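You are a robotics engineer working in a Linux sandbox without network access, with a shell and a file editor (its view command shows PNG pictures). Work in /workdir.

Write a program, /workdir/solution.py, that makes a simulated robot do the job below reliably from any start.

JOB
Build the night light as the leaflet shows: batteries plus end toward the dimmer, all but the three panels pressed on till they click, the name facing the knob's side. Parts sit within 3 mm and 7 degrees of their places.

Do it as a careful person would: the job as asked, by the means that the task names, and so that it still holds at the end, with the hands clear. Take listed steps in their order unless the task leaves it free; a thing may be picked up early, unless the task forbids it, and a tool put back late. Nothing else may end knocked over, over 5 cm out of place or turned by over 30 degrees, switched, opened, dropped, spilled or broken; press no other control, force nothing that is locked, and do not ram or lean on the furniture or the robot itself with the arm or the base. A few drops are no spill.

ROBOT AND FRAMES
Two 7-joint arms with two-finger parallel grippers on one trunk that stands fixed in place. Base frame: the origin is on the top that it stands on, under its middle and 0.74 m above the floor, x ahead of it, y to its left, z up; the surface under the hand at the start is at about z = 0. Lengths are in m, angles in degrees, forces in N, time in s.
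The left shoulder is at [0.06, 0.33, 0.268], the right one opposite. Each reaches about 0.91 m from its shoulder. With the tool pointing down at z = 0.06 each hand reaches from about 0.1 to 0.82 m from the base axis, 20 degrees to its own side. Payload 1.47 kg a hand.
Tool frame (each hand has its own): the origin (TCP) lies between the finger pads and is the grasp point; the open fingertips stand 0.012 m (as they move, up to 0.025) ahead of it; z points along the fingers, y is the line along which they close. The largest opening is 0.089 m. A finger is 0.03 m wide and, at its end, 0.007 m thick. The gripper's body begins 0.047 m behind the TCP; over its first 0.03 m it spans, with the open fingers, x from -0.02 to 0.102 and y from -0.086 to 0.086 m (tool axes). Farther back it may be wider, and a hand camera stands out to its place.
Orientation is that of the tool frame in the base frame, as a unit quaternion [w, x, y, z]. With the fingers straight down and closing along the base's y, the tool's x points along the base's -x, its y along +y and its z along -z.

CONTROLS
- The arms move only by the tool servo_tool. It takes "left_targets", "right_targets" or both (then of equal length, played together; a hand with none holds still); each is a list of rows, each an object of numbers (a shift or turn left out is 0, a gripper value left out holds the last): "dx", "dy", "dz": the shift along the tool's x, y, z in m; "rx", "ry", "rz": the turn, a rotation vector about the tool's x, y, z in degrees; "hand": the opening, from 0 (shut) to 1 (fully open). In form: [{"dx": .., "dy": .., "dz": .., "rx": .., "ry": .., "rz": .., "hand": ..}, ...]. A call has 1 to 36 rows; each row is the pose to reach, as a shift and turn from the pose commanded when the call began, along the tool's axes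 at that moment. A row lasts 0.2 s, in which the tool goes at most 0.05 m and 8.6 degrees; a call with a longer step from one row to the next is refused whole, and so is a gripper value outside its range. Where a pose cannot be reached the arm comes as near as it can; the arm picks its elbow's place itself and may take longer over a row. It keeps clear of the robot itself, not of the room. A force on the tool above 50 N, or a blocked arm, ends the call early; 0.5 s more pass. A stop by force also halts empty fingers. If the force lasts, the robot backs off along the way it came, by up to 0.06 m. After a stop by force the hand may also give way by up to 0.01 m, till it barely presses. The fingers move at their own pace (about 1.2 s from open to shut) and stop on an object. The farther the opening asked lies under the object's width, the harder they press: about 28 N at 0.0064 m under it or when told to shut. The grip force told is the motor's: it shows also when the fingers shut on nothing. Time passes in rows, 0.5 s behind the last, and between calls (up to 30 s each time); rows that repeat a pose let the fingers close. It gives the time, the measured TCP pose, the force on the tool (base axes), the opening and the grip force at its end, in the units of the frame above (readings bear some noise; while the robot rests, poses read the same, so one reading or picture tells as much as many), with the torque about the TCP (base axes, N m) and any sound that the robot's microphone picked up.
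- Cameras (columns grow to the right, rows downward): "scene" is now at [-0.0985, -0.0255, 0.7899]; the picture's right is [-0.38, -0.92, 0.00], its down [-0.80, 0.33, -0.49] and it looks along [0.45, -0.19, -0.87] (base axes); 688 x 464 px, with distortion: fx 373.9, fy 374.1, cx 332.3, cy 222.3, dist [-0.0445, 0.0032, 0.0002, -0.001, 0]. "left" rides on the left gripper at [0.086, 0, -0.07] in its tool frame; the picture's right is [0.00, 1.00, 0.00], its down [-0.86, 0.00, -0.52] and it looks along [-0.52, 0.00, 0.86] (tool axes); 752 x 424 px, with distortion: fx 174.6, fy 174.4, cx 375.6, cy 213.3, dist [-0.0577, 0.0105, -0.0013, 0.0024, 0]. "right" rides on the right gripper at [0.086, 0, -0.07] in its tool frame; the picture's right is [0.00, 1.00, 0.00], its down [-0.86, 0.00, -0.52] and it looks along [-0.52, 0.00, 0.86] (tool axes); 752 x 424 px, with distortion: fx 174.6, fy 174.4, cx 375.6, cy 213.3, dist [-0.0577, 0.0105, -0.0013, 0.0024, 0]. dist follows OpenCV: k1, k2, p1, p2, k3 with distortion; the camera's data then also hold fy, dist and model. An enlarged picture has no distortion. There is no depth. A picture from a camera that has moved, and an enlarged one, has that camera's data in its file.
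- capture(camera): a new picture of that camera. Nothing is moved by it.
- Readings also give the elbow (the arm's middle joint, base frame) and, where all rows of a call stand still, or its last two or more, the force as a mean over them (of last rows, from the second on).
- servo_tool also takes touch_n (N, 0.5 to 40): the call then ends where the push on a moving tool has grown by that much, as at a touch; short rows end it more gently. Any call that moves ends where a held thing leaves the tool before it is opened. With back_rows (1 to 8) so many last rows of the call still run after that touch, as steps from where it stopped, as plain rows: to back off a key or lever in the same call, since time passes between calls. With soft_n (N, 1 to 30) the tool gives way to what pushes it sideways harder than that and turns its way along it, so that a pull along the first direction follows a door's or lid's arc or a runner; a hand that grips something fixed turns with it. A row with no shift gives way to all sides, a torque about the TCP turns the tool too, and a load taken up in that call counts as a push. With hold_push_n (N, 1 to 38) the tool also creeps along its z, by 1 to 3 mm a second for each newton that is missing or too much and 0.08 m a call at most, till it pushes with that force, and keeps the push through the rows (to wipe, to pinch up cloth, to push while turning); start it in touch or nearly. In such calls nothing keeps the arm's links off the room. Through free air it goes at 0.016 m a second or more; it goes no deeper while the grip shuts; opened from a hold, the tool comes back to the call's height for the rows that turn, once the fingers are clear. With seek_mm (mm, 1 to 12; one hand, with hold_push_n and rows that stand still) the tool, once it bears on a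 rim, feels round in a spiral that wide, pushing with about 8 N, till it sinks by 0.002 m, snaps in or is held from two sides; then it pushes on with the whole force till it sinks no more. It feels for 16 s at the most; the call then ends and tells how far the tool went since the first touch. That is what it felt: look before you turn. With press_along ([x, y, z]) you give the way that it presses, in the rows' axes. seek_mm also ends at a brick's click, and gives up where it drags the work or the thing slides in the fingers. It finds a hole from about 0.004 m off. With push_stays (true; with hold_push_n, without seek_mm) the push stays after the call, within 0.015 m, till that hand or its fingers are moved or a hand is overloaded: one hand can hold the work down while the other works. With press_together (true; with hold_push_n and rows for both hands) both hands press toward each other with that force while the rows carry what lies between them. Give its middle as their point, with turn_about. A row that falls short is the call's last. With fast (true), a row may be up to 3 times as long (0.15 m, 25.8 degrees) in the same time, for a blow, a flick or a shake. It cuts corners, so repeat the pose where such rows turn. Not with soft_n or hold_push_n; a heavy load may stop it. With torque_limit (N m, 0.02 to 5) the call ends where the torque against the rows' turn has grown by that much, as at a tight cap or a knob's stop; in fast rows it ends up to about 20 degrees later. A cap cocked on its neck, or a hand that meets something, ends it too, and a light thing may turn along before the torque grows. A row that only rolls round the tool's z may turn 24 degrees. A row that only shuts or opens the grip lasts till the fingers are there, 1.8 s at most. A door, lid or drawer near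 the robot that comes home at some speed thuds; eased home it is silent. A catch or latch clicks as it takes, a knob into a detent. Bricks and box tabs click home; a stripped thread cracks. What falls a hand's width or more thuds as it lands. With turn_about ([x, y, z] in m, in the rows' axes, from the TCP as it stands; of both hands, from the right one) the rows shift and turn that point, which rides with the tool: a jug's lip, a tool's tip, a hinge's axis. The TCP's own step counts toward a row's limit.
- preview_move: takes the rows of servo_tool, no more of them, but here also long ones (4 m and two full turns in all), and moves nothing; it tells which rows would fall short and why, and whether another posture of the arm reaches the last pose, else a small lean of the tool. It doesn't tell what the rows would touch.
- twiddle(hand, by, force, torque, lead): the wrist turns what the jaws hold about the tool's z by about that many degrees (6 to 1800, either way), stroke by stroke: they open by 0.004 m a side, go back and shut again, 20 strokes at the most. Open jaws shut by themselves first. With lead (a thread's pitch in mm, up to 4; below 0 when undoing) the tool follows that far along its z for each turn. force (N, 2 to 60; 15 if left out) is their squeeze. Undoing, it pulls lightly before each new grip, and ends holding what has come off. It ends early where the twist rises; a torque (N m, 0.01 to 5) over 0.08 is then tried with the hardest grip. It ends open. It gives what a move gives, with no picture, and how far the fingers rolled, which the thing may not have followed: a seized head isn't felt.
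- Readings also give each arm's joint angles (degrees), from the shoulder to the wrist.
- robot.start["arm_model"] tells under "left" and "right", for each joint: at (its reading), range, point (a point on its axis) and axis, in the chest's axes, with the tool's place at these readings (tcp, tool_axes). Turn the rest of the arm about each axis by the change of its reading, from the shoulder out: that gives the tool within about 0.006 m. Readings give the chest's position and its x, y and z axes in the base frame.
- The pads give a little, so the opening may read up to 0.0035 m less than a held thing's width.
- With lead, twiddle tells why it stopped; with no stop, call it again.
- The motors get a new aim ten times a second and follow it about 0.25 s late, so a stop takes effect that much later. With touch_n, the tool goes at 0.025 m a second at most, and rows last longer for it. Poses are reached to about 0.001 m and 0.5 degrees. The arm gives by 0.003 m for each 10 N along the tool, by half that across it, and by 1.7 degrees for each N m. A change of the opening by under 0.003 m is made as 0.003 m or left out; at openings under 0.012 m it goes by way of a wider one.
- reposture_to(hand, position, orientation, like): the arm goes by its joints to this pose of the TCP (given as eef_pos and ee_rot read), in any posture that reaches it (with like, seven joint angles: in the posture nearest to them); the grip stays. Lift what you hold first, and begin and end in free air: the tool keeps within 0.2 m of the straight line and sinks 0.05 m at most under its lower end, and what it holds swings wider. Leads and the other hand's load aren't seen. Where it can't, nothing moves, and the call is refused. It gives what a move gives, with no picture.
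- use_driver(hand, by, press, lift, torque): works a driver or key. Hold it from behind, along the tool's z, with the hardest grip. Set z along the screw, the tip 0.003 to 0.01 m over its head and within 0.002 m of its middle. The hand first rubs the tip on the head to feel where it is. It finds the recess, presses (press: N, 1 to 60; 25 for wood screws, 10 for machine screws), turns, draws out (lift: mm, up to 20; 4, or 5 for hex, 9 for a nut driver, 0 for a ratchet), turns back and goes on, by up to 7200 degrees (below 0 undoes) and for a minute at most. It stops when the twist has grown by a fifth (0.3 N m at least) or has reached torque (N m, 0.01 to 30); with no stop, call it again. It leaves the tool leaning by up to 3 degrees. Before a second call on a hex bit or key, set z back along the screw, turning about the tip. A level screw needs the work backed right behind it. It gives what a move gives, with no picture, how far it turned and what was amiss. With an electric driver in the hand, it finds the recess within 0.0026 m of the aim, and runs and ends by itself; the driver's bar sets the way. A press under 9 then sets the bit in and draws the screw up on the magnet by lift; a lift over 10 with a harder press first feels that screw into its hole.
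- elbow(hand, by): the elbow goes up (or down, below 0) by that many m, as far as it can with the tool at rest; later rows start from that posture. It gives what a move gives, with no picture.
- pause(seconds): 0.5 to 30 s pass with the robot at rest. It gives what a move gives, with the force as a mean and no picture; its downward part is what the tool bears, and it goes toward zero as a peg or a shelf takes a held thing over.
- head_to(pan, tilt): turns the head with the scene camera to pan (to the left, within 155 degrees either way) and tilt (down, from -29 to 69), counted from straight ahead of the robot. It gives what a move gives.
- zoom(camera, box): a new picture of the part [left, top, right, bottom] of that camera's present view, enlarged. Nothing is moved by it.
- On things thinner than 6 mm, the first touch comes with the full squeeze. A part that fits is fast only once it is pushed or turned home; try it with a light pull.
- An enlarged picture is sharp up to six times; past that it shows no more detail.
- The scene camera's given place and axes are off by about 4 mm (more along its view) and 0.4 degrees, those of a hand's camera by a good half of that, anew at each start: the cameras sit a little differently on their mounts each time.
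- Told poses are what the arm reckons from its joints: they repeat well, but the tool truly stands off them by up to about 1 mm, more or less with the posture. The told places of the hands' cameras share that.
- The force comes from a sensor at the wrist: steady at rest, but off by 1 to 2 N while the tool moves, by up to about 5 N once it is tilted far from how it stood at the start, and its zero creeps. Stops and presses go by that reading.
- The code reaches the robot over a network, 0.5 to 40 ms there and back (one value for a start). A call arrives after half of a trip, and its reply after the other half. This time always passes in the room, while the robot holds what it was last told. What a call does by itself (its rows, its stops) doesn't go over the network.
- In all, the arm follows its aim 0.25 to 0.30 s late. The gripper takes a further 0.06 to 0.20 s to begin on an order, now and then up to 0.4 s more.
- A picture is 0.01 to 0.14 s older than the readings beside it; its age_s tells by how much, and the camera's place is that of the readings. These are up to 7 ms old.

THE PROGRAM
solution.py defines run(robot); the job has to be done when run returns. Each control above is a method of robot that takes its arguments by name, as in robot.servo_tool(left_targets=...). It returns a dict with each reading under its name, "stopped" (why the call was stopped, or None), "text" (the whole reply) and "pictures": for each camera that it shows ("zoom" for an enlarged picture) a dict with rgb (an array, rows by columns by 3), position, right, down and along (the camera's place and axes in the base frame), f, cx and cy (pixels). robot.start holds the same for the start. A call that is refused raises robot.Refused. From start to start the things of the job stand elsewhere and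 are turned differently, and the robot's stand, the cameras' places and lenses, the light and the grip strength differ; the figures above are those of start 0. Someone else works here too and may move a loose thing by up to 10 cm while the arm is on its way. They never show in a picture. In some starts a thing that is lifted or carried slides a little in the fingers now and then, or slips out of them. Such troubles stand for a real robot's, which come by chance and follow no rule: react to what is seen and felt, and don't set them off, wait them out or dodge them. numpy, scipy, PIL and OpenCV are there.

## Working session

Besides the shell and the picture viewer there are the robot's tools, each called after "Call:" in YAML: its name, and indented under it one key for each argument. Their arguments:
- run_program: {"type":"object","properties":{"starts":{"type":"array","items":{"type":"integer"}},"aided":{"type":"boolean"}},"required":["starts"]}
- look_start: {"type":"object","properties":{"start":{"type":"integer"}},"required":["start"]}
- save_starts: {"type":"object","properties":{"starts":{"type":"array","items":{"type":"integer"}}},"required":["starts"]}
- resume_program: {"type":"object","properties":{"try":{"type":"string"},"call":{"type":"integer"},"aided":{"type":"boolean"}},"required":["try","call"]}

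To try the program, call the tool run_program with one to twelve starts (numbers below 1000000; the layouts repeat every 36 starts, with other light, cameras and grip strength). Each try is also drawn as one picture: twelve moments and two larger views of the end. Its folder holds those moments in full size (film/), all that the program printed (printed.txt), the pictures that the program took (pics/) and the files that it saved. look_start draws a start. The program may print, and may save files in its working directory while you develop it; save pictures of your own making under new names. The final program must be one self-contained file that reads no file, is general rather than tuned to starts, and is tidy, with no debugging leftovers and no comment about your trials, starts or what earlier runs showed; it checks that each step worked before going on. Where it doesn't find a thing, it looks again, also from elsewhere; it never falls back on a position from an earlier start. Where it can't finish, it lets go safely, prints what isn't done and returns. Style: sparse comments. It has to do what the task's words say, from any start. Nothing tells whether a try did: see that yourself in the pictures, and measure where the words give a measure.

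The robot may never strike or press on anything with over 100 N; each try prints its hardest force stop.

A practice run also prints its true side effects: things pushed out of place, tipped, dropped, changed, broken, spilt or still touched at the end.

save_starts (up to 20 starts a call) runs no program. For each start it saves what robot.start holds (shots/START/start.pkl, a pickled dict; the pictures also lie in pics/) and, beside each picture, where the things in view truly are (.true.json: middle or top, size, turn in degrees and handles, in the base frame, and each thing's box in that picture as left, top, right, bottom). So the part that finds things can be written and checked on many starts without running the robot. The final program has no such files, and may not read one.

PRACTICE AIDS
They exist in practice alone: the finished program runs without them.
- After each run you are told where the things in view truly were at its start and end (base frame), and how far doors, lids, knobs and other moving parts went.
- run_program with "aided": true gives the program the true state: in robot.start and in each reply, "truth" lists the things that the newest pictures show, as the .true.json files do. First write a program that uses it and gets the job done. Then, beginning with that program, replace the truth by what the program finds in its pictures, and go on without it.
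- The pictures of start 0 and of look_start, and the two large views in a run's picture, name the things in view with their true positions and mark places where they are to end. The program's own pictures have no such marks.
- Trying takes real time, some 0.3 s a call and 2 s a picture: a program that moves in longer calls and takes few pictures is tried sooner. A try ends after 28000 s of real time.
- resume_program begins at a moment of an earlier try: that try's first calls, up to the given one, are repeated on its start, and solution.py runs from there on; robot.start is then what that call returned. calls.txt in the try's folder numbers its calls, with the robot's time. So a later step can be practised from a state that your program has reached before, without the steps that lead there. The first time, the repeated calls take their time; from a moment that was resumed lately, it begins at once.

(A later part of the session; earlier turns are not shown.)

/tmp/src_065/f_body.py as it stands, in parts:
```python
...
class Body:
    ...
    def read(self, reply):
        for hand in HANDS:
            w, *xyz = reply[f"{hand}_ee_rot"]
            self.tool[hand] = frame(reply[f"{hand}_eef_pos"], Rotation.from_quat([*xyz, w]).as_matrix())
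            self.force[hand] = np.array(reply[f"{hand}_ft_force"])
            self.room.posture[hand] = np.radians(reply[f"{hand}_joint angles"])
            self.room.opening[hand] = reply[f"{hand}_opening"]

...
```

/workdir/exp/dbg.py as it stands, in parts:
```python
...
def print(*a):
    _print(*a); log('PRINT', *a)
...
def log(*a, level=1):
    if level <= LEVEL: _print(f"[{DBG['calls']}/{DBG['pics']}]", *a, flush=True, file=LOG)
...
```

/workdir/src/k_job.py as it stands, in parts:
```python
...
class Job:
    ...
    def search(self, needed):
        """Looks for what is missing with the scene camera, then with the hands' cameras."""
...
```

```bash
cd /workdir && cat src/j_finder.py
```

```text
# ---------------------------------------------------------------- keeping track of the things

ALL_ROUND = range(0, 360, 5)
LOOSE = spread((8, 8, 8), (10, 10, 10))


def area_round(pose, reach):
    return pose[0, 3] - reach, pose[0, 3] + reach, pose[1, 3] - reach, pose[1, 3] + reach


def levelled(pose, z):
    return flat(*pose[:2, 3], z, yaw_of(pose))


def settled(name, pose):
    """The pose without a round part's spin, and put on the table, board or stand if it is nearly there."""
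    if name in CELLS:
        along, middle = pose[:3, 0], apply(pose, LYING[:3, 3])
        across = unit(np.cross(UP, along))
        pose = frame(middle, np.c_[along, across, np.cross(along, across)]) @ frame(-LYING[:3, 3])
    elif name == "knob" and lean_of(pose) > 20:
        across = unit(np.cross(UP, pose[:3, 2]))
        pose = frame(pose[:3, 3], np.c_[across, np.cross(pose[:3, 2], across), pose[:3, 2]])
    for rest in itertools.chain(STANDING[name], *RESTS[name]):
        height = middle_of(name, pose)[2] - middle_of(name, rest)[2]
        if pose[2, :3] @ rest[2, :3] > np.cos(np.radians(3)) and abs(height) < 2.5 * MM:
            return levelled(pose @ inv(rest), 0) @ rest
    return pose


def turned_round(name, pose):
    middle = np.mean([point for _, point, weight in MARKS[name] if weight > 0], 0)
    return pose @ flat(2 * middle[0], 0, 0, 180)


def colours_on(views, pose, points):
    return np.vstack([view.colours_at(apply(pose, np.array(points) * MM)) for view in views])


def shows_print(views, pose):
    """Whether the side of the name panel that these views see bears the name."""
    blue = colours_on(views, pose @ UPRIGHT, on_face(itertools.product(range(-26, 27), range(24, 56))))[:, 2]
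    return len(blue) < 300 or np.percentile(blue, 8) < 0.72 * np.percentile(blue, 75)


def plus_sign(views, pose):
    """How red the reddest spots are where a battery in this pose has its plus signs."""
    points = [(x, y, 7 + z) for x in np.arange(12, 23.1, 0.5) for y, z in circle(0, 0, 7, 25, 10, 160)]
    votes = []
    for group in [views] if views[0].rough else [[view] for view in views]:
        red, green, blue = colours_on(group, pose, points).T
        redness = np.minimum(red - green, red - 2 * green + blue) / (red + green + blue + 30)
        votes.append(np.percentile(redness, 93) if len(redness) > 100 else 0.05)
    return np.median(votes)


def knob_guesses(views, area, rests):
    """Rough poses of the knob, from dark patches that are about as wide as it."""
    for rest in rests:
        band = apply(rest, 0.004 * UP)
        spots = [(abs(width - 0.022), spot) for kind in ("black", "jet")
                 for width, _, spot in blots(views, kind, area, band[2] + MM) if 0.012 < width < 0.045]
        spots = [spot for _, spot in sorted(spots, key=lambda option: option[0])]
        spots = [spot for i, spot in enumerate(spots) if all(gap_between(spot, known)[0] > 0.004 for known in spots[:i])]
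        for spot, yaw in itertools.product(*((spots[:10], range(0, 360, 30)) if lean_of(rest) > 20 else (spots[:20], [0]))):
            yield spot @ flat(0, 0, 0, yaw) @ frame(band * (-1, -1, 0)) @ rest


def guesses(views, name, area, rests, yaws):
    """Rough poses of a thing that lies in area in one of those ways."""
    if name == "knob":
        return list(knob_guesses(views, area, rests))
    found = [option for rest in rests for option in candidates(views, name, area, rest, yaws)]
    return [pose for merit, pose in sorted(found, key=lambda option: -option[0])[:4 * len(rests[:4])] if merit > 0.25]


def right_way(views, name, pose, others):
    """Of the poses in which a long part fills the same space, the one in which its slots, lights or holes show."""
    middle, (body, *details) = BULK[name][0][0], SOLIDS[name]
    turns = [("x", 90), ("x", -90)] if name == "strip" else [("y", 180), ("z", 180)]
    alike = [pose @ middle @ frame(rotation=turn(*spin)) @ inv(middle) for spin in [("x", 0), ("x", 180), *turns]]
    fits = [fit_pose(views, [body.moved(np.eye(4), edges=False), *details], guess, spread((3, 1, 1), (3, 0.5, 0.5)),
                     (6, 4, 2, 1.2), others) for guess in alike]
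    log('   right way', [(f.count, f.total) for f in fits], level=2)
    merits = [fit.count - (0.55 if name == "cover" else 0.3) * fit.total for fit in fits]
    return alike[np.argmax(merits)] if name == "cover" or max(merits) > 0 else None


class Finder:
    """Notes in the room where things are. Those in missing have to be looked for; those in upset may lie any way.
    A panel can lean in its slot; those in upright were seen not to."""
    GOOD = 0.68

    def __init__(self, eyes):
        self.eyes, self.body, self.room = eyes, eyes.body, eyes.room
        self.missing, self.upset, self.upright, self.mistakes = set(), set(), set(), []

    def lose(self, name):
        self.missing.add(name)
        if name not in self.room.built:
            self.upset.add(name)

    def doubt(self, name, pose, reach=0.013):
        """How often the thing was looked for there in vain."""
        return sum(thing == name and gap_between(pose, place)[0] < reach for thing, place in self.mistakes)

    def hide(self, views, names):
        for view, name in itertools.product(views, names):
            view.hide_solids(SOLIDS[name], self.room.poses[name])

    def riders(self, name):
        return self.room.riders(name) if name == self.room.anchor else []

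    def around(self, pose, without):
        """The solids and poses of the other things nearby, held or not."""
        poses = dict(self.room.poses)
        poses.update({load[0]: self.body.tool[hand] @ load[1] for hand, load in self.room.load.items() if load})
        return [(SOLIDS[name], at) for name, at in poses.items()
                if name not in without and np.linalg.norm(at[:3, 3] - pose[:3, 3]) < 0.3]

    def fit(self, views, name, guess, freedom, reaches):
        solids = PLAIN[name] if name in PLAIN and (name in self.upset or guess[2, 2] < 0.8) else SOLIDS[name]
        solids = solids + [solid.moved(inv(SEATS[name]) @ SEATS[rider], edges=rider == "strip" and rider in self.room.done)
                           for rider in self.riders(name) for solid in SOLIDS[rider]]
        others = self.around(guess, [name, *self.riders(name)])
        fit = fit_pose(views, solids, guess, freedom, reaches, others)
        if len(views) == 1 or views[0].rough or fit.score < 0.25:
            return fit
        # Views from several places disagree a little, so each is judged by itself.
        fits = [fit_pose([view], solids, fit.pose, spread((0.4, 0.4, 0.4), (0.2, 0.2, 0.2)), (2.5, 1), others) for view in views]
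        return Fit(fit.pose, sum(one.count for one in fits), sum(one.total for one in fits))

    def recognise(self, views, name, starts):
        """The pose near one of starts in which the thing best fits these views, or None."""
        rough, options = views[0].rough, []
        taken = [pose for rest, pose in self.room.poses.items() if rest != name and SOLIDS[rest] is SOLIDS[name]]
        least = 0.45 if name == "stand" else self.GOOD - (0.15 if rough else 0.06) * (name in self.upset)
        # A thing's size tells how far off it is, which makes up for a camera that sits too high or too low.
        height = 4 * (BULK[name][0][1][0] > 0.04) if rough else 1.2 * (name != "knob")
        level = spread((6, 6, height + 0.05), (0.1, 0.1, 8))
        for start in starts:
            firm = name in self.room.built or stands(name, start)
            fit = self.fit(views, name, start, level if firm else LOOSE, (8, 5, 3, 1.5, 1))
            firm &= rough or len(views) == 1 or abs(fit.pose[2, 3] - start[2, 3]) < 4 * MM
            if name in self.room.built and not firm:
                continue
            pose = levelled(fit.pose, start[2, 3]) if firm else settled(name, fit.pose)
            if name in CELLS and plus_sign(views, pose) < plus_sign(views, turned_round(name, pose)):
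                continue
            sunk = lowest(SOLIDS[name], pose) < (-0.015 if rough else -0.006)
            sunk |= name in CELLS and pose[2, 3] < MM and self.room.lies_over(pose, "board")
            doubt = rough * self.doubt(name, pose)
            if (fit.score > least and fit.count >= 12 and not sunk and doubt < 2
                    and all(gap_between(pose, place)[0] > 0.013 for place in taken)):
                options.append((fit.score * fit.count ** 0.1 + 0.05 * firm - 0.4 * doubt, pose))
        log('   recognise', name, len(starts), sorted({f'{o[0]:.2f}/z{o[1][2, 3] * 1e3:.0f}/t{lean_of(o[1]):.0f}' for o in options})[::-1][:5], level=2)
        return self.facing(views, name, best_of(options)[1]) if options else None

    def facing(self, views, name, pose):
        """The pose put the right way round. A panel has its front toward -y; only the name tells its sides apart."""
        if name in PLAIN and name in self.upset:
            pose = right_way(views, name, pose, self.around(pose, [name]))
            return None if pose is None else settled(name, pose)
        if name not in PANELS:
            return pose
        sights = [unit(apply(inv(pose), view.eye) - 0.04 * UP)[1] for view in views]
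        sight = max(sights, key=abs)
        known = name in self.room.poses and name not in self.upset
        agreement = self.room.poses[name][:3, 1] @ pose[:3, 1] if known else 0.0
        if abs(agreement) > 0.8 and (name != "name" or abs(sight) < 0.45):
            right = agreement > 0
        else:
            squarest = [view for view, side in zip(views, sights) if side == sight]
            right = (sight < 0) == (name != "name" or shows_print(squarest, pose))
        return pose if right else pose @ flat(0, 0, 0, 180)

    def find(self, views, name, area, yaws=ALL_ROUND, also=()):
        rests = STANDING[name]
        if name in self.room.built and name in self.room.poses:
            rests, yaws = [frame(SEATS[name][2, 3] * UP)], yaw_of(self.room.poses[name]) + np.arange(-40, 41, 4)
        elif name in self.upset:
            rests, yaws, also = rests + FALLEN[name], ALL_ROUND, [*also, self.room.seat(name)]
        starts = [start for start in guesses(views, name, area, rests, yaws) if lowest(SOLIDS[name], start) < 0.009
                  or any(self.room.lies_over(start, thing) for thing in ("base", "stand", "board"))]
        if name in PLAIN and name not in self.room.built:
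            # A long part also fits fairly well some way along its length, the strip by a whole number of lights.
            starts += [start @ flat(14 * n * MM, 0) for start in starts[:1] for n in range(-5, 6) if n]
        if name in CELLS or name == "base" and name not in self.room.poses or name == "cover" and name not in self.room.built:
            starts += [turned_round(name, start) for start in starts]
        return self.recognise(views, name, [*starts, *also])

    def in_stand(self, views, name):
        stand = self.room.poses["stand"]
        return self.recognise(views, name, guesses(views, name, area_round(stand, 0.14), STANDING[name], [yaw_of(stand)]))

    def find_stand(self, views):
        """Notes the stand if a panel shows in it; an empty one may be part of another wooden thing."""
        pose = self.find(views, "stand", WORK_AREA)
        if pose is not None:
            self.room.poses["stand"] = pose
            if any(self.in_stand(views, name) is not None for name in PANELS):
                self.missing.remove("stand")
                report('stock', self, "stand")
            else:
                del self.room.poses["stand"]

    def glimpse(self, views, name):
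        """The place where a large part's colour shows most, the nearer to where it was the better, or None."""
        last, options = self.room.poses.get(name, flat(0.3, 0)), []
        for view in views:
            view.likeness[colour_of(name)] *= cv2.erode(view.clear, np.ones((13, 13)))
        for width, size, spot in blots(views, colour_of(name), WORK_AREA, 0.01):
            size *= 0.4 ** self.doubt(name, spot, 0.07)
            if size > 0.007 and width < 3 * BULK[name][0][1].max() and not self.room.is_cornered(spot):
                options.append((size / (1 + (gap_between(last, spot)[0] / 0.3) ** 2), spot))
        return best_of(options)[1] if options else None

    def take_stock(self, views):
        """Notes those of the missing things that these views show."""
        self.hide(views, ["leaflet"])
        if "stand" in self.missing:
            self.find_stand(views)
        for name in [name for name in THINGS if name in self.missing - {"stand"}]:
            if name == "knob" and name not in self.upset or name in PLAIN and name in self.upset:
                self.hide(views, set(self.room.poses) - self.missing)
            if name in PANELS and "stand" not in self.room.poses:
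                self.upset.add(name)
            if name in self.upset and name not in ROUND:
                pose = self.glimpse(views, name)
            elif name in PANELS:
                pose = self.in_stand(views, name)
            else:
                pose = self.find(views, name, WORK_AREA)
            if pose is not None:
                self.room.note(name, pose)
                self.missing.remove(name)
                report('stock', self, name)
            elif name in PANELS:
                self.upset.add(name)

    def make_out(self, views, name):
        """Notes how an upset part lies, from views of it from several sides."""
        last = self.room.poses[name]
        self.hide(views, ["leaflet"])
        if name in PANELS and "stand" in self.missing:
            self.find_stand(views)
        if name in ROUND:
            pose = self.find(views, name, area_round(last, 0.14), also=[last])
        else:
            starts = tumbled(views, name, middle_of(name, last), self.room.random)
            level = [levelled(frame(middle_of(name, start), start[:3, :3]), 0) @ flat(0, aside * MM)
                     for start in starts if name == "strip" and abs(start[2, 0]) < 0.15 for aside in (0, -9, 9)]
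            if name in PANELS:
                starts += guesses(views, name, area_round(last, 0.14), STANDING[name], ALL_ROUND)
            pose = self.recognise(views, name, starts + level[:15])
        if pose is None:
            self.miss(name)
        self.room.poses[name], anchor = pose, self.room.anchor
        if anchor not in self.missing and not self.room.is_covered() and gap_between(pose, self.room.poses[anchor])[0] < 0.13:
            shifts = itertools.product((0, 0.01, -0.01, 0.02, -0.02), (0, 0.01, -0.01))
            beside = self.recognise(views, anchor, [self.room.poses[anchor] @ flat(*shift) for shift in shifts])
            self.room.note(anchor, self.room.poses[anchor] if beside is None else beside)
        if np.linalg.norm((middle_of(name, pose) - middle_of(name, last))[:2]) < 0.07:
            self.upset.remove(name)
        report('made', self, name)

    def miss(self, name):
        self.mistakes.append((name, self.room.poses[name]))
        self.lose(name)
        raise Trouble(f"the {name} is not where it seemed to be")

    def spot(self, hand, name):
        """Finds the thing under the hand, and returns the view. If it has moved far, notes where to and raises."""
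        last = self.room.poses[name]
        if name not in self.room.built and not stands(name, last):
            view = self.eyes.zoom_on(hand, corners_of(name, last, 0.012))
            fit = self.fit([view], name, last, LOOSE / 4, (5, 3, 1.5, 1))
            if fit.score < 0.5 and fit.total > 12:
                self.upset.add(name)
                raise Trouble(f"the {name} lies differently")
            return view
        for reach, yaws in ((0.025, yaw_of(last) + np.arange(-8, 9, 4)), (0.13, ALL_ROUND)):
            view = self.eyes.zoom_on(hand, corners_of(name, last, np.array([reach, reach, 0.005])))
            pose = self.find([view], name, area_round(last, reach), yaws, [last])
            if pose is not None:
                if name in ("strip", "knob"):
                    pose = min(twins(name, pose), key=lambda twin: gap_between(twin, last)[1])
                self.room.note(name, pose)
                report('spot', self, name)
                shift, spin = gap_between(last, pose)
                if shift > 0.025 or spin > 10 + 10 * (name == "knob"):
                    self.mistakes.append((name, last))
                    raise Trouble(f"the {name} lies differently")
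                return view
        return self.miss(name)

    def measure(self, views, name, freedom, reaches=(4, 2.5, 1.5, 0.8)):
        fit = self.fit(views, name, self.room.poses[name], freedom, reaches)
        log('   measure', name, round(fit.score, 2), fit.count, untwist(inv(self.room.poses[name]) @ fit.pose) * [1e3, 1e3, 1e3, 57.3, 57.3, 57.3])
        if fit.score < self.GOOD - 0.08 or fit.count < 12:
            if name not in self.room.built and not stands(name, self.room.poses[name]):
                self.upset.add(name)
            raise Trouble(f"the {name} is not seen well from near")
        return fit.pose

    def measure_anchor(self, view, mm, degrees):
        """The base's shadow would mislead about its height, so that is taken as known."""
        anchor = self.room.anchor
        pose = self.measure([view], anchor, spread((mm, mm, 0.15 if anchor == "base" else 0.7), (0.2, 0.2, degrees)))
        self.room.note(anchor, levelled(pose, SEATS[anchor][2, 3]))

    def measure_lying(self, views, name):
        """Notes where a loose thing lies from two views, which also tell if it lies at another height."""
        upright = stands(name, self.room.poses[name])
        if name != "knob" or not upright:
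            freedom = spread((4, 4, 4), (0.3, 0.3, 3)) if upright else LOOSE / 2
            self.room.note(name, settled(name, self.measure(views, name, freedom, (6, 4, 2, 1))))
        if stands(name, self.room.poses[name]):
            height, spin = (0.1, 0.01) if name == "knob" else (1.5, 3)
            pose = self.measure(views, name, spread((3, 3, height), (0.3, 0.3, spin)), (4, 2, 1))
            self.room.note(name, levelled(pose, self.room.poses[name][2, 3]))

    def measure_load(self, hand, view=None):
        """Finds how the part lies between the fingers, and whether it has slid."""
        (name, load), tool = self.room.load[hand], self.body.tool[hand]
        view = view or self.eyes.zoom_on(hand, corners_of(name, tool @ load, 0.01))
        pivot = tool if name in GAUGED else tool @ load @ BULK[name][0][0]
        solids = [solid.moved(inv(pivot) @ tool @ load, solid.kind != KIND["hole"]) for solid in SOLIDS[name]]
        others = self.around(tool, [name])
        # Too little shows of a panel or the knob to tell how they have slid; that is felt instead.
        along = 0.05 if name in GAUGED else 1.2
        fit = fit_pose([view], solids, pivot, spread((along, 0.25, 0.15), (0.4, along, 0.4)), (3, 1.5, 0.8), others)
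        if name not in GAUGED:
            slides = [fit_pose([view], solids, raised(pivot, -drop * MM), spread((0.4, 0.25, 3), (0.3, tilt, 0.3)),
                               (4, 2.5, 1.5, 0.8), others) for drop, tilt in ((0, 1.5), (4, 1.5), (7, 3), (11, 3))]
            slid = max(slides, key=lambda slid: slid.count * slid.score)
            # One picture hardly tells a slide from a shift, but parts slide straight down.
            sunk = pivot[2, 3] - slid.pose[2, 3] > (2.9 if name == "cover" else 1.4) * MM
            if sunk and slid.score > max(fit.score - 0.08, 0.6):
                fit = slid
        if name in PLAIN and fit.score < 0.85:
            # A long part may also have swung round between the pads.
            swings = [fit_pose([view], solids, tool @ frame(rotation=turn("y", degrees)) @ inv(tool) @ pivot,
                               spread((3, 0.25, 3), (0.3, 4, 0.3)), (6, 4, 2.5, 1.5, 0.8), others)
                      for degrees in range(-21, 22, 7) if degrees]
            swung = max(swings, key=lambda swung: swung.count * swung.score)
            log('   swung', f'{fit.score:.2f}/{fit.count} {swung.score:.2f}/{swung.count} {untwist(inv(pivot) @ swung.pose) * [1e3, 1e3, 1e3, 57.3, 57.3, 57.3]}')
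            if swung.count * swung.score > 1.4 * fit.count * fit.score and swung.score > 0.7:
                fit = swung
        log('   load', name, f'{fit.score:.2f}/{fit.count} {untwist(inv(pivot) @ fit.pose) * [1e3, 1e3, 1e3, 57.3, 57.3, 57.3]}')
        if fit.score > 0.5 and fit.count >= 8:
            self.room.load[hand] = name, inv(tool) @ fit.pose @ inv(pivot) @ tool @ load
        report('load', self, name, hand)

    def confirm(self, hand, names):
        """Sees that those parts are in their seats."""
        self.spot(hand, self.room.anchor)
        for name in [name for name in names if name != self.room.anchor]:
            guess = raised(self.room.seat(name), 0.0 if name in PANELS else 0.6 * HANDLING[name].rests * MM)
            view = self.eyes.zoom_on(hand, corners_of(name, guess, 0.008))
            fit = self.fit([view], name, guess, spread((2, 2, 1.5), (2, 2, 2)), (4, 2.5, 1.5, 0.8))
            shift, spin = gap_between(guess, self.facing([view], name, fit.pose) if name == "name" else fit.pose)
            log('   confirm', name, round(fit.score, 2), fit.count, round(shift * 1e3, 1), round(spin, 1))
            if name in self.room.done and fit.total < 40:
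                continue
            self.upright.discard(name)
            if fit.score < 0.5 or shift > (4 if name in PANELS else 5) * MM or spin > 6.5:
                self.take_back(name)
                raise Trouble(f"the {name} is not in its seat")
            if fit.total >= 40 and abs(fit.pose[2, 1]) < np.sin(np.radians(1.8)):
                self.upright.add(name)

    def take_back(self, name):
        for parts in (self.room.built, self.room.done):
            parts[:] = [part for part in parts if part != name]
        self.upset.add(name)
```

View /workdir/runs/071_start14/film.png

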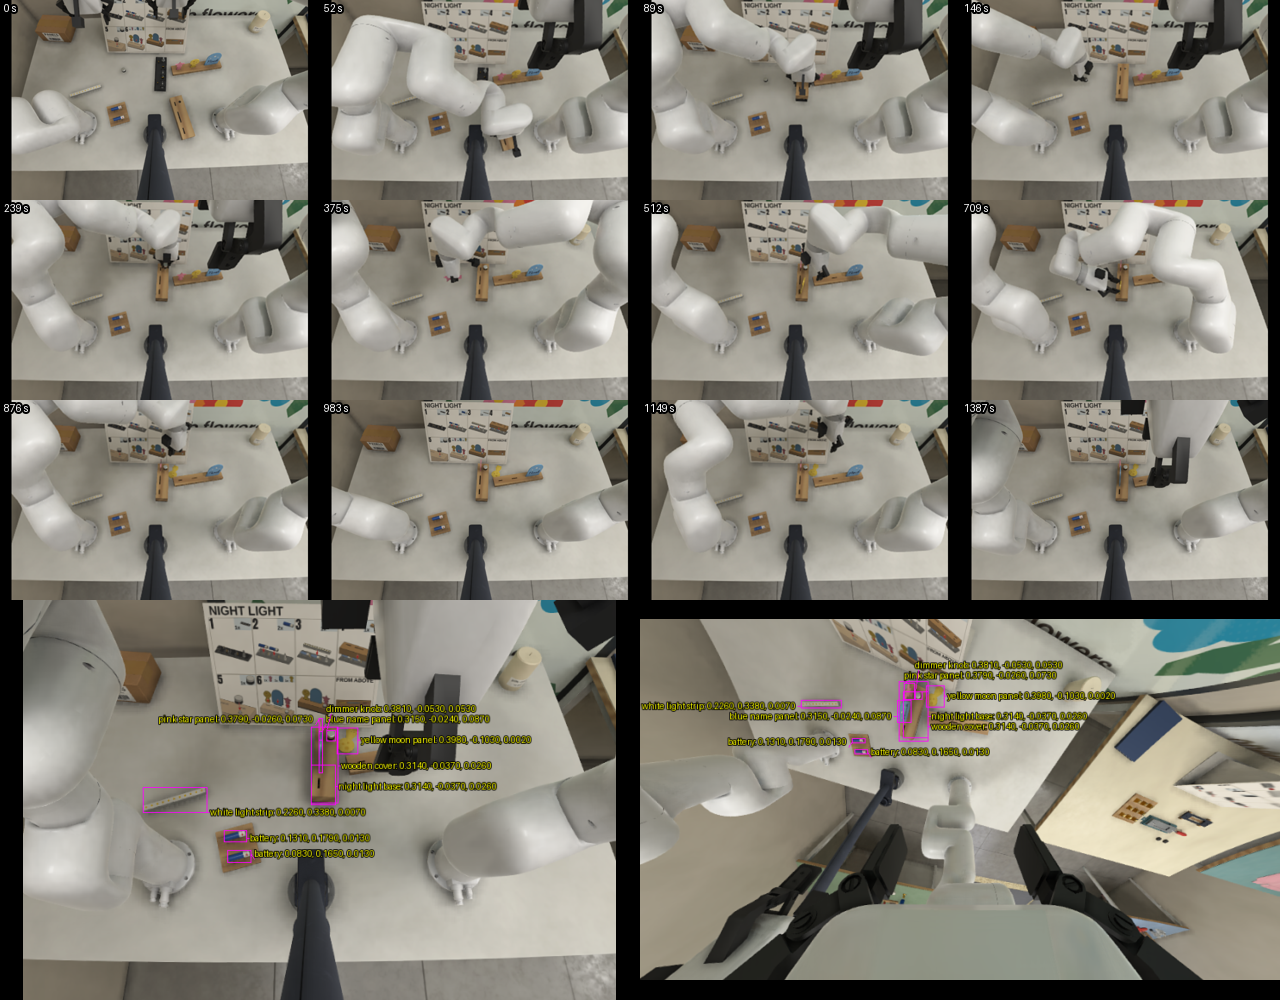

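```bash
cd /workdir && grep -n -E "plan|Trouble|DROP|made|set down|grip" runs/071_start14/log.txt | cut -c1-200 | tail -60; echo; grep -n -E "plan|Trouble|DROP|made|stock|set down|grip|recognise" runs/071_start22/log.txt | cut -c1-200 | head -70
```

```text
84:[111/17]    grip 0.022
85:[113/17] DROP knob [0.34 0.15 0.11] 0
86:[116/17] PRINT Trouble: left the tool.
88:[131/20]   made knob [337.8 153.6   0. ] 1.5 err [-0.2 -0.4 -0.5] 142.5 tilt 0
89:[131/20] plan knob left 14.2 [ 0.    0.   29.08] 0
94:[144/22]    grip 0.0217
137:[202/27] plan star left 19.2 [ 0.    0.   75.65] 0
143:[215/29]    grip 0.004
146:[220/30] DROP star [ 0.36 -0.08  0.21] 0
147:[223/30] PRINT Trouble: left the tool.
150:[236/33]   made star [375.5 -92.4   2. ] -140.0 err [-0.8  0.4  0. ] 180.0 tilt 90
151:[236/33] plan star right -17.8 [  0.   -21.77  29.7 ] 90
154:[255/35]    grip 0.0293
157:[259/36] set down star 0 [0.28 0.06 0.  ]
168:[280/36] plan star right -2.3 [  0.   -24.86  50.84] 45
171:[295/38]    grip 0.0268
207:[343/43] plan moon right 18.8 [ 0.    0.   76.65] 0
213:[358/45]    grip 0.004
216:[364/46] DROP moon [ 0.26 -0.03  0.21] 0
218:[367/46] PRINT Trouble: left the tool.
221:[382/49]   made moon [233.2 -25.5  59.2] 166.3 err [ 0.8 -0.6 -0.9] -177.7 tilt 83
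222:[382/49] plan moon shove 0 [0.03 0.04 0.  ] 0
230:[409/52]   made moon [240.2  -3.7  44.7] -107.5 err [-0.1  0.3 -0.1] 0.5 tilt 90
231:[409/52] plan moon left -17.0 [  0.   -23.77  53.23] 70
234:[425/54]    grip 0.046
237:[429/55] set down moon 0 [0.28 0.16 0.  ]
248:[450/55] plan moon right -4.3 [  0.   -24.37  60.15] 55
251:[467/57]    grip 0.0456
307:[544/60] PRINT Trouble: stopped in row 1 (right hand): the held thing left the tool; the commanded pose is now the measured one.
309:[557/63]   made moon [ 427.1 -131.4    2. ] 63.4 err [-0.7  1.4  0. ] 179.4 tilt 90
311:[568/66]   made moon [ 428.  -129.7    2. ] 63.8 err [0.8 1.3 0. ] 179.8 tilt 90
312:[568/66] PRINT Trouble: no hand can take the moon.
313:[569/66] PRINT Trouble: no hand can take the moon.
319:[609/79]   made moon [ 427.9 -129.6    2. ] 63.6 err [1.1 1.4 0. ] 179.6 tilt 90
320:[609/79] plan moon shove 0 [-0.01  0.02  0.  ] 0
332:[640/82]   made moon [ 425.1 -116.     1.3] 66.8 err [ 0.3 -0.3 -0.1] 179.8 tilt 90
333:[640/82] plan moon shove 0 [-0.   -0.02  0.  ] 0
346:[669/85]   made moon [ 316.8 -134.2    2. ] -66.7 err [-13.  -29.9   0. ] 47.3 tilt 90
347:[669/85] PRINT Trouble: no hand can take the moon.
353:[710/98]   made moon [ 424.  -133.8    2. ] 66.1 err [0.5 0.8 0. ] -179.9 tilt 90
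354:[710/98] PRINT Trouble: no hand can take the moon.
360:[749/111]   made moon [ 423.8 -133.6    0.9] 66.3 err [ 0.6  1.  -1.4] -179.7 tilt 90
361:[749/111] plan moon shove 0 [0.01 0.02 0.  ] 0
372:[782/114]   made moon [ 434.6 -117.9    2. ] 66.5 err [ 0.8 -0.7  0. ] -179.5 tilt 90
373:[782/114] plan moon shove 0 [-0.02  0.    0.  ] 0
384:[813/117]   made moon [ 420.1 -118.6    2. ] 66.1 err [ 1.2 -0.1  0. ] -179.9 tilt 90
385:[813/117] plan moon shove 0 [0.02 0.   0.  ] 0
396:[845/120]   made moon [ 436.5 -119.     2. ] 66.2 err [ 0.9 -0.7  0. ] -179.8 tilt 90
397:[845/120] PRINT Trouble: no hand can take the moon.
398:[846/120] plan name right 18.9 [  0.     0.   102.65] 0
404:[863/122]    grip 0.004
405:[865/122] DROP name [ 0.35 -0.3   0.19] 0
406:[868/122] PRINT Trouble: left the tool.
408:[883/125]   made name [ 396.6 -285.3   12.1] 6.9 err [-0.   1.3 -0.7] -0.1 tilt 91
410:[896/128]   made name [ 396.2 -284.9   13.1] 6.7 err [-0.4  1.7 -0.1] -0.3 tilt 91
411:[896/128] plan name left -16.7 [  0.   -23.88   6.8 ] 55
414:[912/130]    grip 0.05
415:[914/130] set down name 0 [0.23 0.1  0.  ]
424:[934/130] plan name left -2.7 [  0.   -20.13  57.11] 45
427:[948/132]    grip 0.072

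1:[16/9]    recognise stand 4 ['1.21/z0/t0', '0.92/z0/t0', '0.83/z0/t0']
2:[16/9]    recognise star 3 ['1.58/z5/t0']
3:[16/9]   stock stand [ 407.2 -267.7    0. ] -94.9
4:[16/9]    recognise base 8 ['1.79/z0/t0', '1.22/z0/t0']
5:[16/9]   stock base [ 254.3 -128.9    0. ] 124.5 err [ 7.4 -1.8] -0.5 tilt 0
6:[16/9]    recognise board 4 ['1.61/z0/t0']
7:[16/9]   stock board [214.4  57.7   0. ] 119.6
8:[16/9]    recognise cover 28 []
9:[16/9]    recognise strip 14 ['1.68/z0/t0', '1.52/z0/t0', '1.36/z0/t0', '1.28/z0/t0', '1.20/z0/t0']
10:[16/9]   stock strip [356.9  76.4   0. ] 111.7 err [ 8.1  0.1 -0.2] 179.7 tilt 0
11:[16/9]    recognise star 3 ['1.58/z5/t0']
12:[16/9]   stock star [ 410.5 -171.8    5. ] -94.9 err [-7.7 -7.2  0. ] 0.1 tilt 0
13:[16/9]    recognise moon 3 ['1.52/z5/t0']
14:[16/9]   stock moon [ 403.8 -245.6    5. ] -93.2 err [-9.  -7.8  0. ] 1.8 tilt 0
15:[16/9]    recognise name 4 ['1.55/z5/t0']
16:[16/9]   stock name [ 395.5 -339.4    5. ] -93.6 err [-9.1 -8.1  0. ] 1.4 tilt 0
17:[16/9]    recognise first battery 16 ['1.52/z6/t0', '1.17/z6/t0']
18:[16/9]   stock first battery [192.4  45.2   6. ] -60.9 err [-8.5 -0.5  0. ] -0.9 tilt 9
19:[16/9]    recognise second battery 16 ['1.52/z6/t0', '1.17/z6/t0']
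20:[16/9]   stock second battery [235.9  69.9   6. ] -60.9 err [-8.  -0.2  0. ] -0.9 tilt 9
21:[16/9]    recognise knob 20 ['1.48/z0/t0', '1.44/z0/t0']
22:[16/9]   stock knob [254.5 273.6   0. ] 1.4 err [-3.3  7.7 -0.5] 66.4 tilt 0
23:[21/10]    recognise cover 28 ['1.85/z0/t0']
24:[21/10]   stock cover [ 212.7 -412.5    0. ] 39.7 err [1.4 2.1 0. ] 0.7 tilt 0
25:[21/10] plan cover right 10.3 [35.52  0.   38.61] 15
26:[27/11]    recognise cover 29 ['1.84/z0/t0']
31:[35/12]    grip 0.0581
33:[37/12] PRINT Trouble: stopped in row 5 (right hand): the held thing left the tool; the commanded pose is now the measured one.
34:[52/15]    recognise cover 16 ['1.86/z36/t0', '1.86/z0/t0', '1.21/z38/t11', '1.21/z2/t11', '1.20/z2/t11']
36:[52/15]   made cover [ 220.3 -404.8    0. ] 37.4 err [-0.5  0.6  0. ] 0.4 tilt 0
37:[52/15] plan cover right 11.3 [ 5.52 -0.   38.61] 15
38:[57/16]    recognise cover 29 ['1.73/z0/t0']
43:[65/17]    grip 0.0581
46:[80/19]    recognise base 4 ['1.61/z0/t0']
94:[134/21]    recognise cover 5 ['1.76/z8/t0', '1.75/z8/t0']
104:[145/21] plan knob right 14.4 [ 0.    0.   29.08] 0
105:[152/22]    recognise knob 2 ['1.46/z0/t0']
109:[160/23]    grip 0.022
110:[162/23] DROP knob [0.26 0.27 0.08] 0
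111:[165/23] PRINT Trouble: left the tool.
112:[184/26]    recognise knob 16 ['0.96/z10/t90']
113:[184/26]   made knob [337.3 133.6  10.5] 23.0 err [  99.  -370.2   -0.5] -134.0 tilt 90
114:[197/29]    recognise knob 68 []
115:[197/29] PRINT Trouble: the knob is not where it seemed to be.
116:[209/36]    recognise knob 175 ['1.03/z10/t69', '0.97/z13/t87', '0.95/z14/t61', '0.94/z9/t59', '0.92/z16/t32']
117:[209/36]   stock knob [593.8 511.5   9.9] 83.2 err [ 141.  -483.4    1.9] -73.8 tilt 90
118:[224/39]    recognise knob 86 []
119:[224/39] PRINT Trouble: the knob is not where it seemed to be.
120:[236/46]    recognise cover 4 ['1.90/z8/t0']
121:[236/46]   stock cover [ 254.2 -130.1    8. ] 124.5 err [ 6.7 -2.4  0. ] -0.5 tilt 0
122:[236/46]    recognise knob 188 ['1.19/z25/t54', '1.06/z16/t59', '1.02/z16/t62', '0.98/z14/t62', '0.98/z14/t61']
123:[236/46]   stock knob [ 362.7 -370.4   24.8] -93.4 err [781.5 298.3   8.8] 109.6 tilt 90
124:[253/49]    recognise knob 102 []
125:[253/49] PRINT Trouble: the knob is not where it seemed to be.
126:[266/56]    recognise cover 4 ['1.90/z8/t0']
127:[266/56]   stock cover [ 254.2 -130.1    8. ] 124.5 err [ 6.7 -2.4  0. ] -0.5 tilt 0
128:[266/56]    recognise knob 165 ['1.20/z12/t54', '1.13/z13/t52', '1.13/z12/t57', '1.09/z25/t54', '0.98/z13/t56']
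129:[266/56]   stock knob [ 472.5 -245.7   11.9] 84.0 err [-631.4 -443.     5.9] -73.0 tilt 90
130:[284/59]    recognise knob 111 ['0.98/z14/t87', '0.86/z12/t86', '0.84/z10/t90']
131:[284/59]    recognise cover 15 ['1.29/z8/t0', '1.28/z8/t0', '1.19/z8/t0']
132:[284/59]   made knob [ 339.4 -190.1   13.9] -99.3 err [572.2 322.5   3.3] 103.7 tilt 90
133:[297/62]    recognise knob 81 []
134:[297/62] PRINT Trouble: the knob is not where it seemed to be.
135:[311/69]    recognise cover 4 ['1.88/z8/t0']
136:[311/69]   stock cover [ 254.1 -130.1    8. ] 124.5 err [ 6.7 -2.4  0. ] -0.5 tilt 0
137:[311/69]    recognise knob 176 ['1.20/z13/t53', '1.04/z12/t56', '0.95/z15/t78', '0.94/z13/t58', '0.92/z15/t32']
138:[311/69]   stock knob [ 470.9 -249.1   13. ] 83.0 err [-627.7 -452.2    7.2] -74.0 tilt 90
139:[328/72]    recognise knob 71 []
140:[328/72] PRINT Trouble: the knob is not where it seemed to be.
141:[329/72] plan star left 18.9 [ 0.    0.   75.65] 0
```

```bash
cd /workdir && sed -n 248,310p runs/071_start14/log.txt | cut -c1-170; grep -n -E "confirm" runs/071_start7/log.txt runs/071_start14/log.txt | cut -c1-150
```

```text
[450/55] plan moon right -4.3 [  0.   -24.37  60.15] 55
[463/57]    measure moon 0.85 153 [-1.44 -0.39 -1.71  1.4   1.49  3.03]
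[463/57]   near moon [283.7 162.6   2.4] -121.5 err [-0.3 -1.7  1.4] -0.5 tilt 90
[467/57]    grip 0.0456
[471/58]    load moon 0.65/62 [ 0.01 -0.18  0.26  0.02  0.01  0.3 ]
[471/58]   load moon [282.4 163.6 137.8] -121.9 err [ 0.1 -2.   0.6] -0.9 tilt 90
[480/59]    recognise cover 5 ['1.75/z8/t0']
[480/59]   spot cover [312.1 -39.    8. ] -4.1 err [-1.7 -2.1  0. ] -0.1 tilt 0
[480/59]    measure cover 1.0 259 [ 0.08  0.15 -1.51  0.08 -0.14  0.09]
[483/60]    load moon 0.63/59 [-0.   -0.01  0.03 -0.11 -0.    0.07]
[483/60]   load moon [249.5 -21.1  68.3] 176.0 err [ 1.6 -0.8 -1.7] 2.0 tilt 1
[483/60]    measure cover 1.0 246 [ 0.12 -0.17 -1.17  0.21  0.02 -0.06]
[483/60]   close cover [312.3 -39.    8. ] -4.1 err [-1.5 -2.2  0. ] -0.1 tilt 0
[485/60]      down [ 0.4  0.6 14.8] [0.5 0.2 0.2] 2
[486/60]      down [-0.4  0.4 14. ] [ 0.5  0.2 -0.1] 2
[487/60]      down [-0.6  0.4 11.6] [0.4 0.1 0.1] 2
[488/60]      down [ 0.7 -0.9  8.5] [ 0.5 -0.4  0.1] 2
[489/60]      down [0.1 0.7 6.6] [ 0.5 -0.1  0. ] 2
[490/60]      down [0.1 0.6 4.4] [ 0.8  0.1 -0.2] 2
[491/60]      down [ 0.1 -0.6  2.4] [0.5 0.1 0.2] 2
[492/60]      down [ 0.3  0.8 -0. ] [ 0.5 -0.1 -0.4] 2
[493/60]      down [ 0.4  0.6 -1. ] [0.3 0.3 2.7] 2
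[493/60]    rests at -1.0 2.7
[497/60]      down [ 0.1 -0.4 21.3] [-0.   0.1  0.3] 2
[498/60]      down [ 0.  -0.4 19.2] [ 0.1  0.1 -0.1] 2
[499/60]      down [-0.1 -0.5 17.1] [-0.1  0.2  0. ] 2
[500/60]      down [-0.1  0.5 14.7] [-0.1 -0.  -0.3] 2
[501/60]      down [ 0.1 -1.  12.7] [-0.   0.1  0.1] 2
[502/60]      down [ 0.3  0.3 11.4] [0.5 0.  2.8] 2
[503/60]      down [ 1.  -0.1 10.9] [1.1 0.7 7.6] 2
[503/60]    rests at 10.9 7.6
[507/60]      down [ 1.1 -0.  14.3] [0.1 0.2 0.2] 2
[508/60]      down [-0.1 -0.1 12.5] [ 0.2 -0.2  0.4] 2
[509/60]      down [ 0.4  0.  11.7] [-0.2  0.6  5.7] 2
[510/60]      down [ 0.4  0.  11.7] [0.5 0.9 9. ] 2
[510/60]    rests at 11.7 9.0
[514/60]      down [-0.2  0.1 14.8] [0.1 0.2 0.2] 2
[515/60]      down [-0.1 -0.1 12.6] [0.2 0.3 0. ] 2
[516/60]      down [ 1.3 -0.1 11.5] [-0.5  0.6  3.5] 2
[517/60]      down [ 1.3  0.  11.5] [ 0.1 -0.5  7.9] 2
[517/60]    rests at 11.5 7.9
[521/60]      down [ 0.2 -0.2 14.9] [ 0.3 -0.2  0.1] 2
[522/60]      down [ 0.1 -0.3 12.8] [ 0.4 -0.3  0. ] 2
[523/60]      down [ 0.4 -0.4 12. ] [0.4 0.2 3.1] 2
[524/60]      down [ 0.4 -0.2 11.9] [ 1.1 -0.4  7.7] 2
[524/60]    rests at 11.9 7.7
[528/60]      down [-0.5  0.2 14.8] [ 0.3 -0.1  0.2] 2
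[529/60]      down [-0.4 -0.  12.6] [0. 0. 0.] 2
[530/60]      down [ 0.3 -0.3 11.7] [-0.4 -0.   3.2] 2
[531/60]      down [ 0.4 -0.4 11.7] [-0.1  0.8  8.4] 2
[531/60]    rests at 11.7 8.4
[535/60]      down [ 0.2  0.2 15.1] [ 0.   0.  -0.1] 2
[536/60]      down [ 0.1  0.3 12.9] [-0.1 -0.   0.1] 2
[537/60]      down [ 0.3  0.1 11.8] [0.2 0.1 2.9] 2
[538/60]      down [ 0.4  0.1 11.6] [ 0.7  0.7 10.9] 2
[538/60]    rests at 11.6 10.9
[542/60]      down [ 0.2  0.3 14.9] [ 0.2  0.1 -0.1] 2
[543/60]      down [ 0.2 -0.9 12.7] [ 0.1  0.3 -0.1] 2
[544/60] STOPPED servo_tool stopped in row 1 (right hand): the held thing left the tool; the commanded  {'right': array([0.25, 0.01, 0.1 ])}
[544/60] PRINT Trouble: stopped in row 1 (right hand): the held thing left the tool; the commanded pose is now the measured one.
[557/63]    recognise moon 20 ['1.40/z2/t90', '1.39/z2/t90', '1.36/z2/t90']
[557/63]   made moon [ 427.1 -131.4    2. ] 63.4 err [-0.7  1.4  0. ] 179.4 tilt 90
[568/66]    recognise moon 20 ['1.29/z2/t90', '1.28/z2/t90', '1.19/z2/t90', '1.12/z2/t90', '1.07/z-1/t88']
runs/071_start7/log.txt:140:[227/28]    confirm knob 0.84 49 2.6 1.1
runs/071_start7/log.txt:250:[474/51]    confirm star 0.88 69 1.0 0.9
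runs/071_start7/log.txt:329:[699/78]    confirm star 0.96 67 1.0 0.6
runs/071_start7/log.txt:330:[700/79]    confirm moon 0.85 68 0.7 3.1
runs/071_start14/log.txt:127:[190/27]    confirm knob 0.67 32 3.0 0.5
runs/071_start14/log.txt:206:[343/43]    confirm star 1.0 54 1.4 0.6
runs/071_start14/log.txt:468:[1005/137]    confirm star 1.0 13 0.8 2.0
runs/071_start14/log.txt:469:[1006/138]    confirm name 0.95 69 1.5 0.8
```

```bash
cd /workdir && cat > /tmp/kn.py <<'E'
import re,glob
for f in sorted(glob.glob('runs/0[3-7]*_start*/log.txt')):
    L=open(f).read().split('\n')
    for i,l in enumerate(L):
        m=re.search(r'(stock|made) (knob|first battery|second battery) \[(.*?)\].*err \[(.*?)\].*tilt (\d+)',l)
        if m and i>30:
            e=[float(x) for x in m.group(4).split()]
            n=sum(x*x for x in e)**.5
            prev=[x for x in L[max(0,i-4):i] if 'recognise '+m.group(2) in x]
            s=re.search(r"\['([\d.]+)",prev[-1]).group(1) if prev else '?'
            if m.group(1)=='stock' or n>15: print(f.split('/')[1],m.group(1),m.group(2)[:6],s,'TRUE' if n<20 else 'false %d'%n,'tilt',m.group(5))
E
python3 /tmp/kn.py | awk '{print $2,$3,$5,$4}' | sort | awk '{k=$1" "$2" "$3; a[k]=a[k]" "$4} END{for(k in a) print k":"a[k]}'
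```

```text
made second false: 0.94
stock second false: 0.87 1.01 1.14 1.14 1.15
stock knob TRUE: 0.97 1.00 1.41 1.47 1.48
made knob false: 0.96 0.98
made first false: 1.21
stock first TRUE: 0.71 0.79 0.90 0.91 1.05 1.11 1.22 1.22 1.23 1.24 1.31 1.31 1.32 1.38 1.40 1.41 1.41 1.41 1.41 1.43 1.43 1.43 1.44 1.44 1.45 1.45 1.45 1.45 1.45 1.46 1.46 1.47 1.47 1.54 1.57 1.66 1.66 1.66 1.66 1.66 1.66 1.68
stock first false: 1.37
stock second TRUE: 0.79 0.97 1.00 1.04 1.13 1.14 1.30 1.30 1.36 1.44 1.51 1.51 1.52 1.54 1.55
stock knob false: 1.03 1.19 1.20 1.20 1.21
```

```bash
cd /workdir && cat src/h_eyes.py; grep -n "def is_cornered" -A10 src/e_room.py; grep -n "WORK_AREA =" src/*
```

```text
WORK_AREA = (-0.08, 0.64, -0.7, 0.64)


class Eyes:
    """Takes pictures as views, with the robot itself masked out."""

    def __init__(self, body):
        self.body, self.room = body, body.room
        self.lens = body.robot.start["pictures"]
        self.head = camera_pose(self.lens["scene"])
        self.mount = {hand: inv(body.tool[hand]) @ camera_pose(self.lens[hand]) for hand in HANDS}
        self.calibrated = set()

    def pose(self, camera):
        return self.body.tool[camera] @ self.mount[camera] if camera in HANDS else self.head

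    def sight(self, hand, tool, points):
        """The share of those points that the hand's camera would see past the hand and its load."""
        camera, load = tool @ self.mount[hand], self.room.load[hand]
        groups = [(hand_solids(self.room.opening[hand]), tool), *([(SOLIDS[load[0]][:1], tool @ load[1])] if load else [])]
        local = apply(inv(camera), points)
        framed = np.all(np.abs(local[:, :2]) < local[:, 2:] * (1.7, 1.1), 1)
        return np.mean(framed & np.isinf(first_hit(camera[:3, 3], unit(points - camera[:3, 3]), groups)[1]))

    def view(self, camera, picture, fingers=False):
        rgb, focal, centre = picture["rgb"], picture["f"], (picture["cx"], picture["cy"])
        if "dist" in picture:
            lens = np.array([[focal, 0, centre[0]], [0, focal, centre[1]], [0, 0, 1]])
            rgb = cv2.undistort(rgb, lens, np.asarray(picture["dist"], float))
        view = View(rgb.astype(np.float32), self.pose(camera), focal, centre)
        view.rough = camera not in HANDS
        view.clear *= cv2.erode(np.uint8(cv2.blur(rgb.max(2), (3, 3)) > 0), np.ones((7, 7)))
        balls = [MAST_BALLS[:-2]]
        for hand in HANDS:
            standing = self.room.standing(hand, load=False)
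            balls.append(standing[:np.sum(self.room.arms[hand].ball_link < 5)] if hand == camera else standing)
        if not fingers:
            view.hide_balls(np.vstack(balls))
        if camera in HANDS and not fingers:
            view.hide_solids(hand_solids(self.room.opening[camera]), self.body.tool[camera])
        return view

    def zoom_on(self, camera, points, fingers=False):
        lens = self.lens[camera]
        local = apply(inv(self.pose(camera)), points)
        xy = np.clip(local[:, :2] / np.maximum(local[:, 2:], 1e-3), -2, 2)
        squares, (k1, k2) = dots(xy, xy)[:, None], lens["dist"][:2]
        pixels = xy * (1 + k1 * squares + k2 * squares ** 2) * lens["f"] + (lens["cx"], lens["cy"])
        size = np.array(lens["rgb"].shape[1::-1])
        low, high = np.clip([pixels.min(0), pixels.max(0)], 0, size)
        half = np.maximum((high - low) / 2, size / 12)
        middle = np.clip((low + high) / 2, half, size - half)
        box = np.round([*(middle - half), *(middle + half)]).astype(int).tolist()
        return self.view(camera, self.body.picture("zoom", camera=camera, box=box)["zoom"], fingers)

    def overview(self):
        """The work area through the scene camera, in six enlarged parts."""
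        self.body.call("head_to", pan=0, tilt=66)
        self.head = camera_pose(self.body.picture("capture", camera="scene")["scene"])
        xs, ys = np.linspace(*WORK_AREA[:2], 3), np.linspace(*WORK_AREA[2:], 4)
        return [self.zoom_on("scene", list(itertools.product(xs[i:i + 2], ys[j:j + 2], (0.0, 0.06))))
                for i in range(2) for j in range(3)]

    def calibrate(self, hand):
        """Finds how the hand's camera sits from how it sees the open fingers."""
        opening, tool = self.room.opening[hand], self.body.tool[hand]
        solids = finger_solids(opening)
        reach = opening / 2 + 0.022
        view = self.zoom_on(hand, apply(tool, list(itertools.product((-0.022, 0.022), (-reach, reach), (-0.02, 0.02)))), True)
        fit = fit_pose([view], solids, tool, spread((3, 3, 3), (0.25, 0.25, 0.25)), (6, 4, 2, 1, 0.6))
        if fit.score > 0.6:
            self.mount[hand] = inv(fit.pose) @ view.pose
            self.calibrated.add(hand)
86:    def is_cornered(self, pose):
87-        """Whether that place is behind a wall or among what stands in the table's far corners."""
88-        table = [(self.poses["table"] @ place, half) for place, half in BULK["table"]]
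89-        return box_gaps(pose[None, None, :3, 3], 0.0, table)[0] <= 0
90-
91-    def carries_cell(self, hand):
92-        return bool(self.load[hand]) and self.load[hand][0] in CELLS
93-
94-    def riders(self, name):
95-        """What moves along with a thing: the rest of the night light, or a holder and all in it."""
96-        if name == self.anchor:
src/h_eyes.py:3:WORK_AREA = (-0.08, 0.64, -0.7, 0.64)
```

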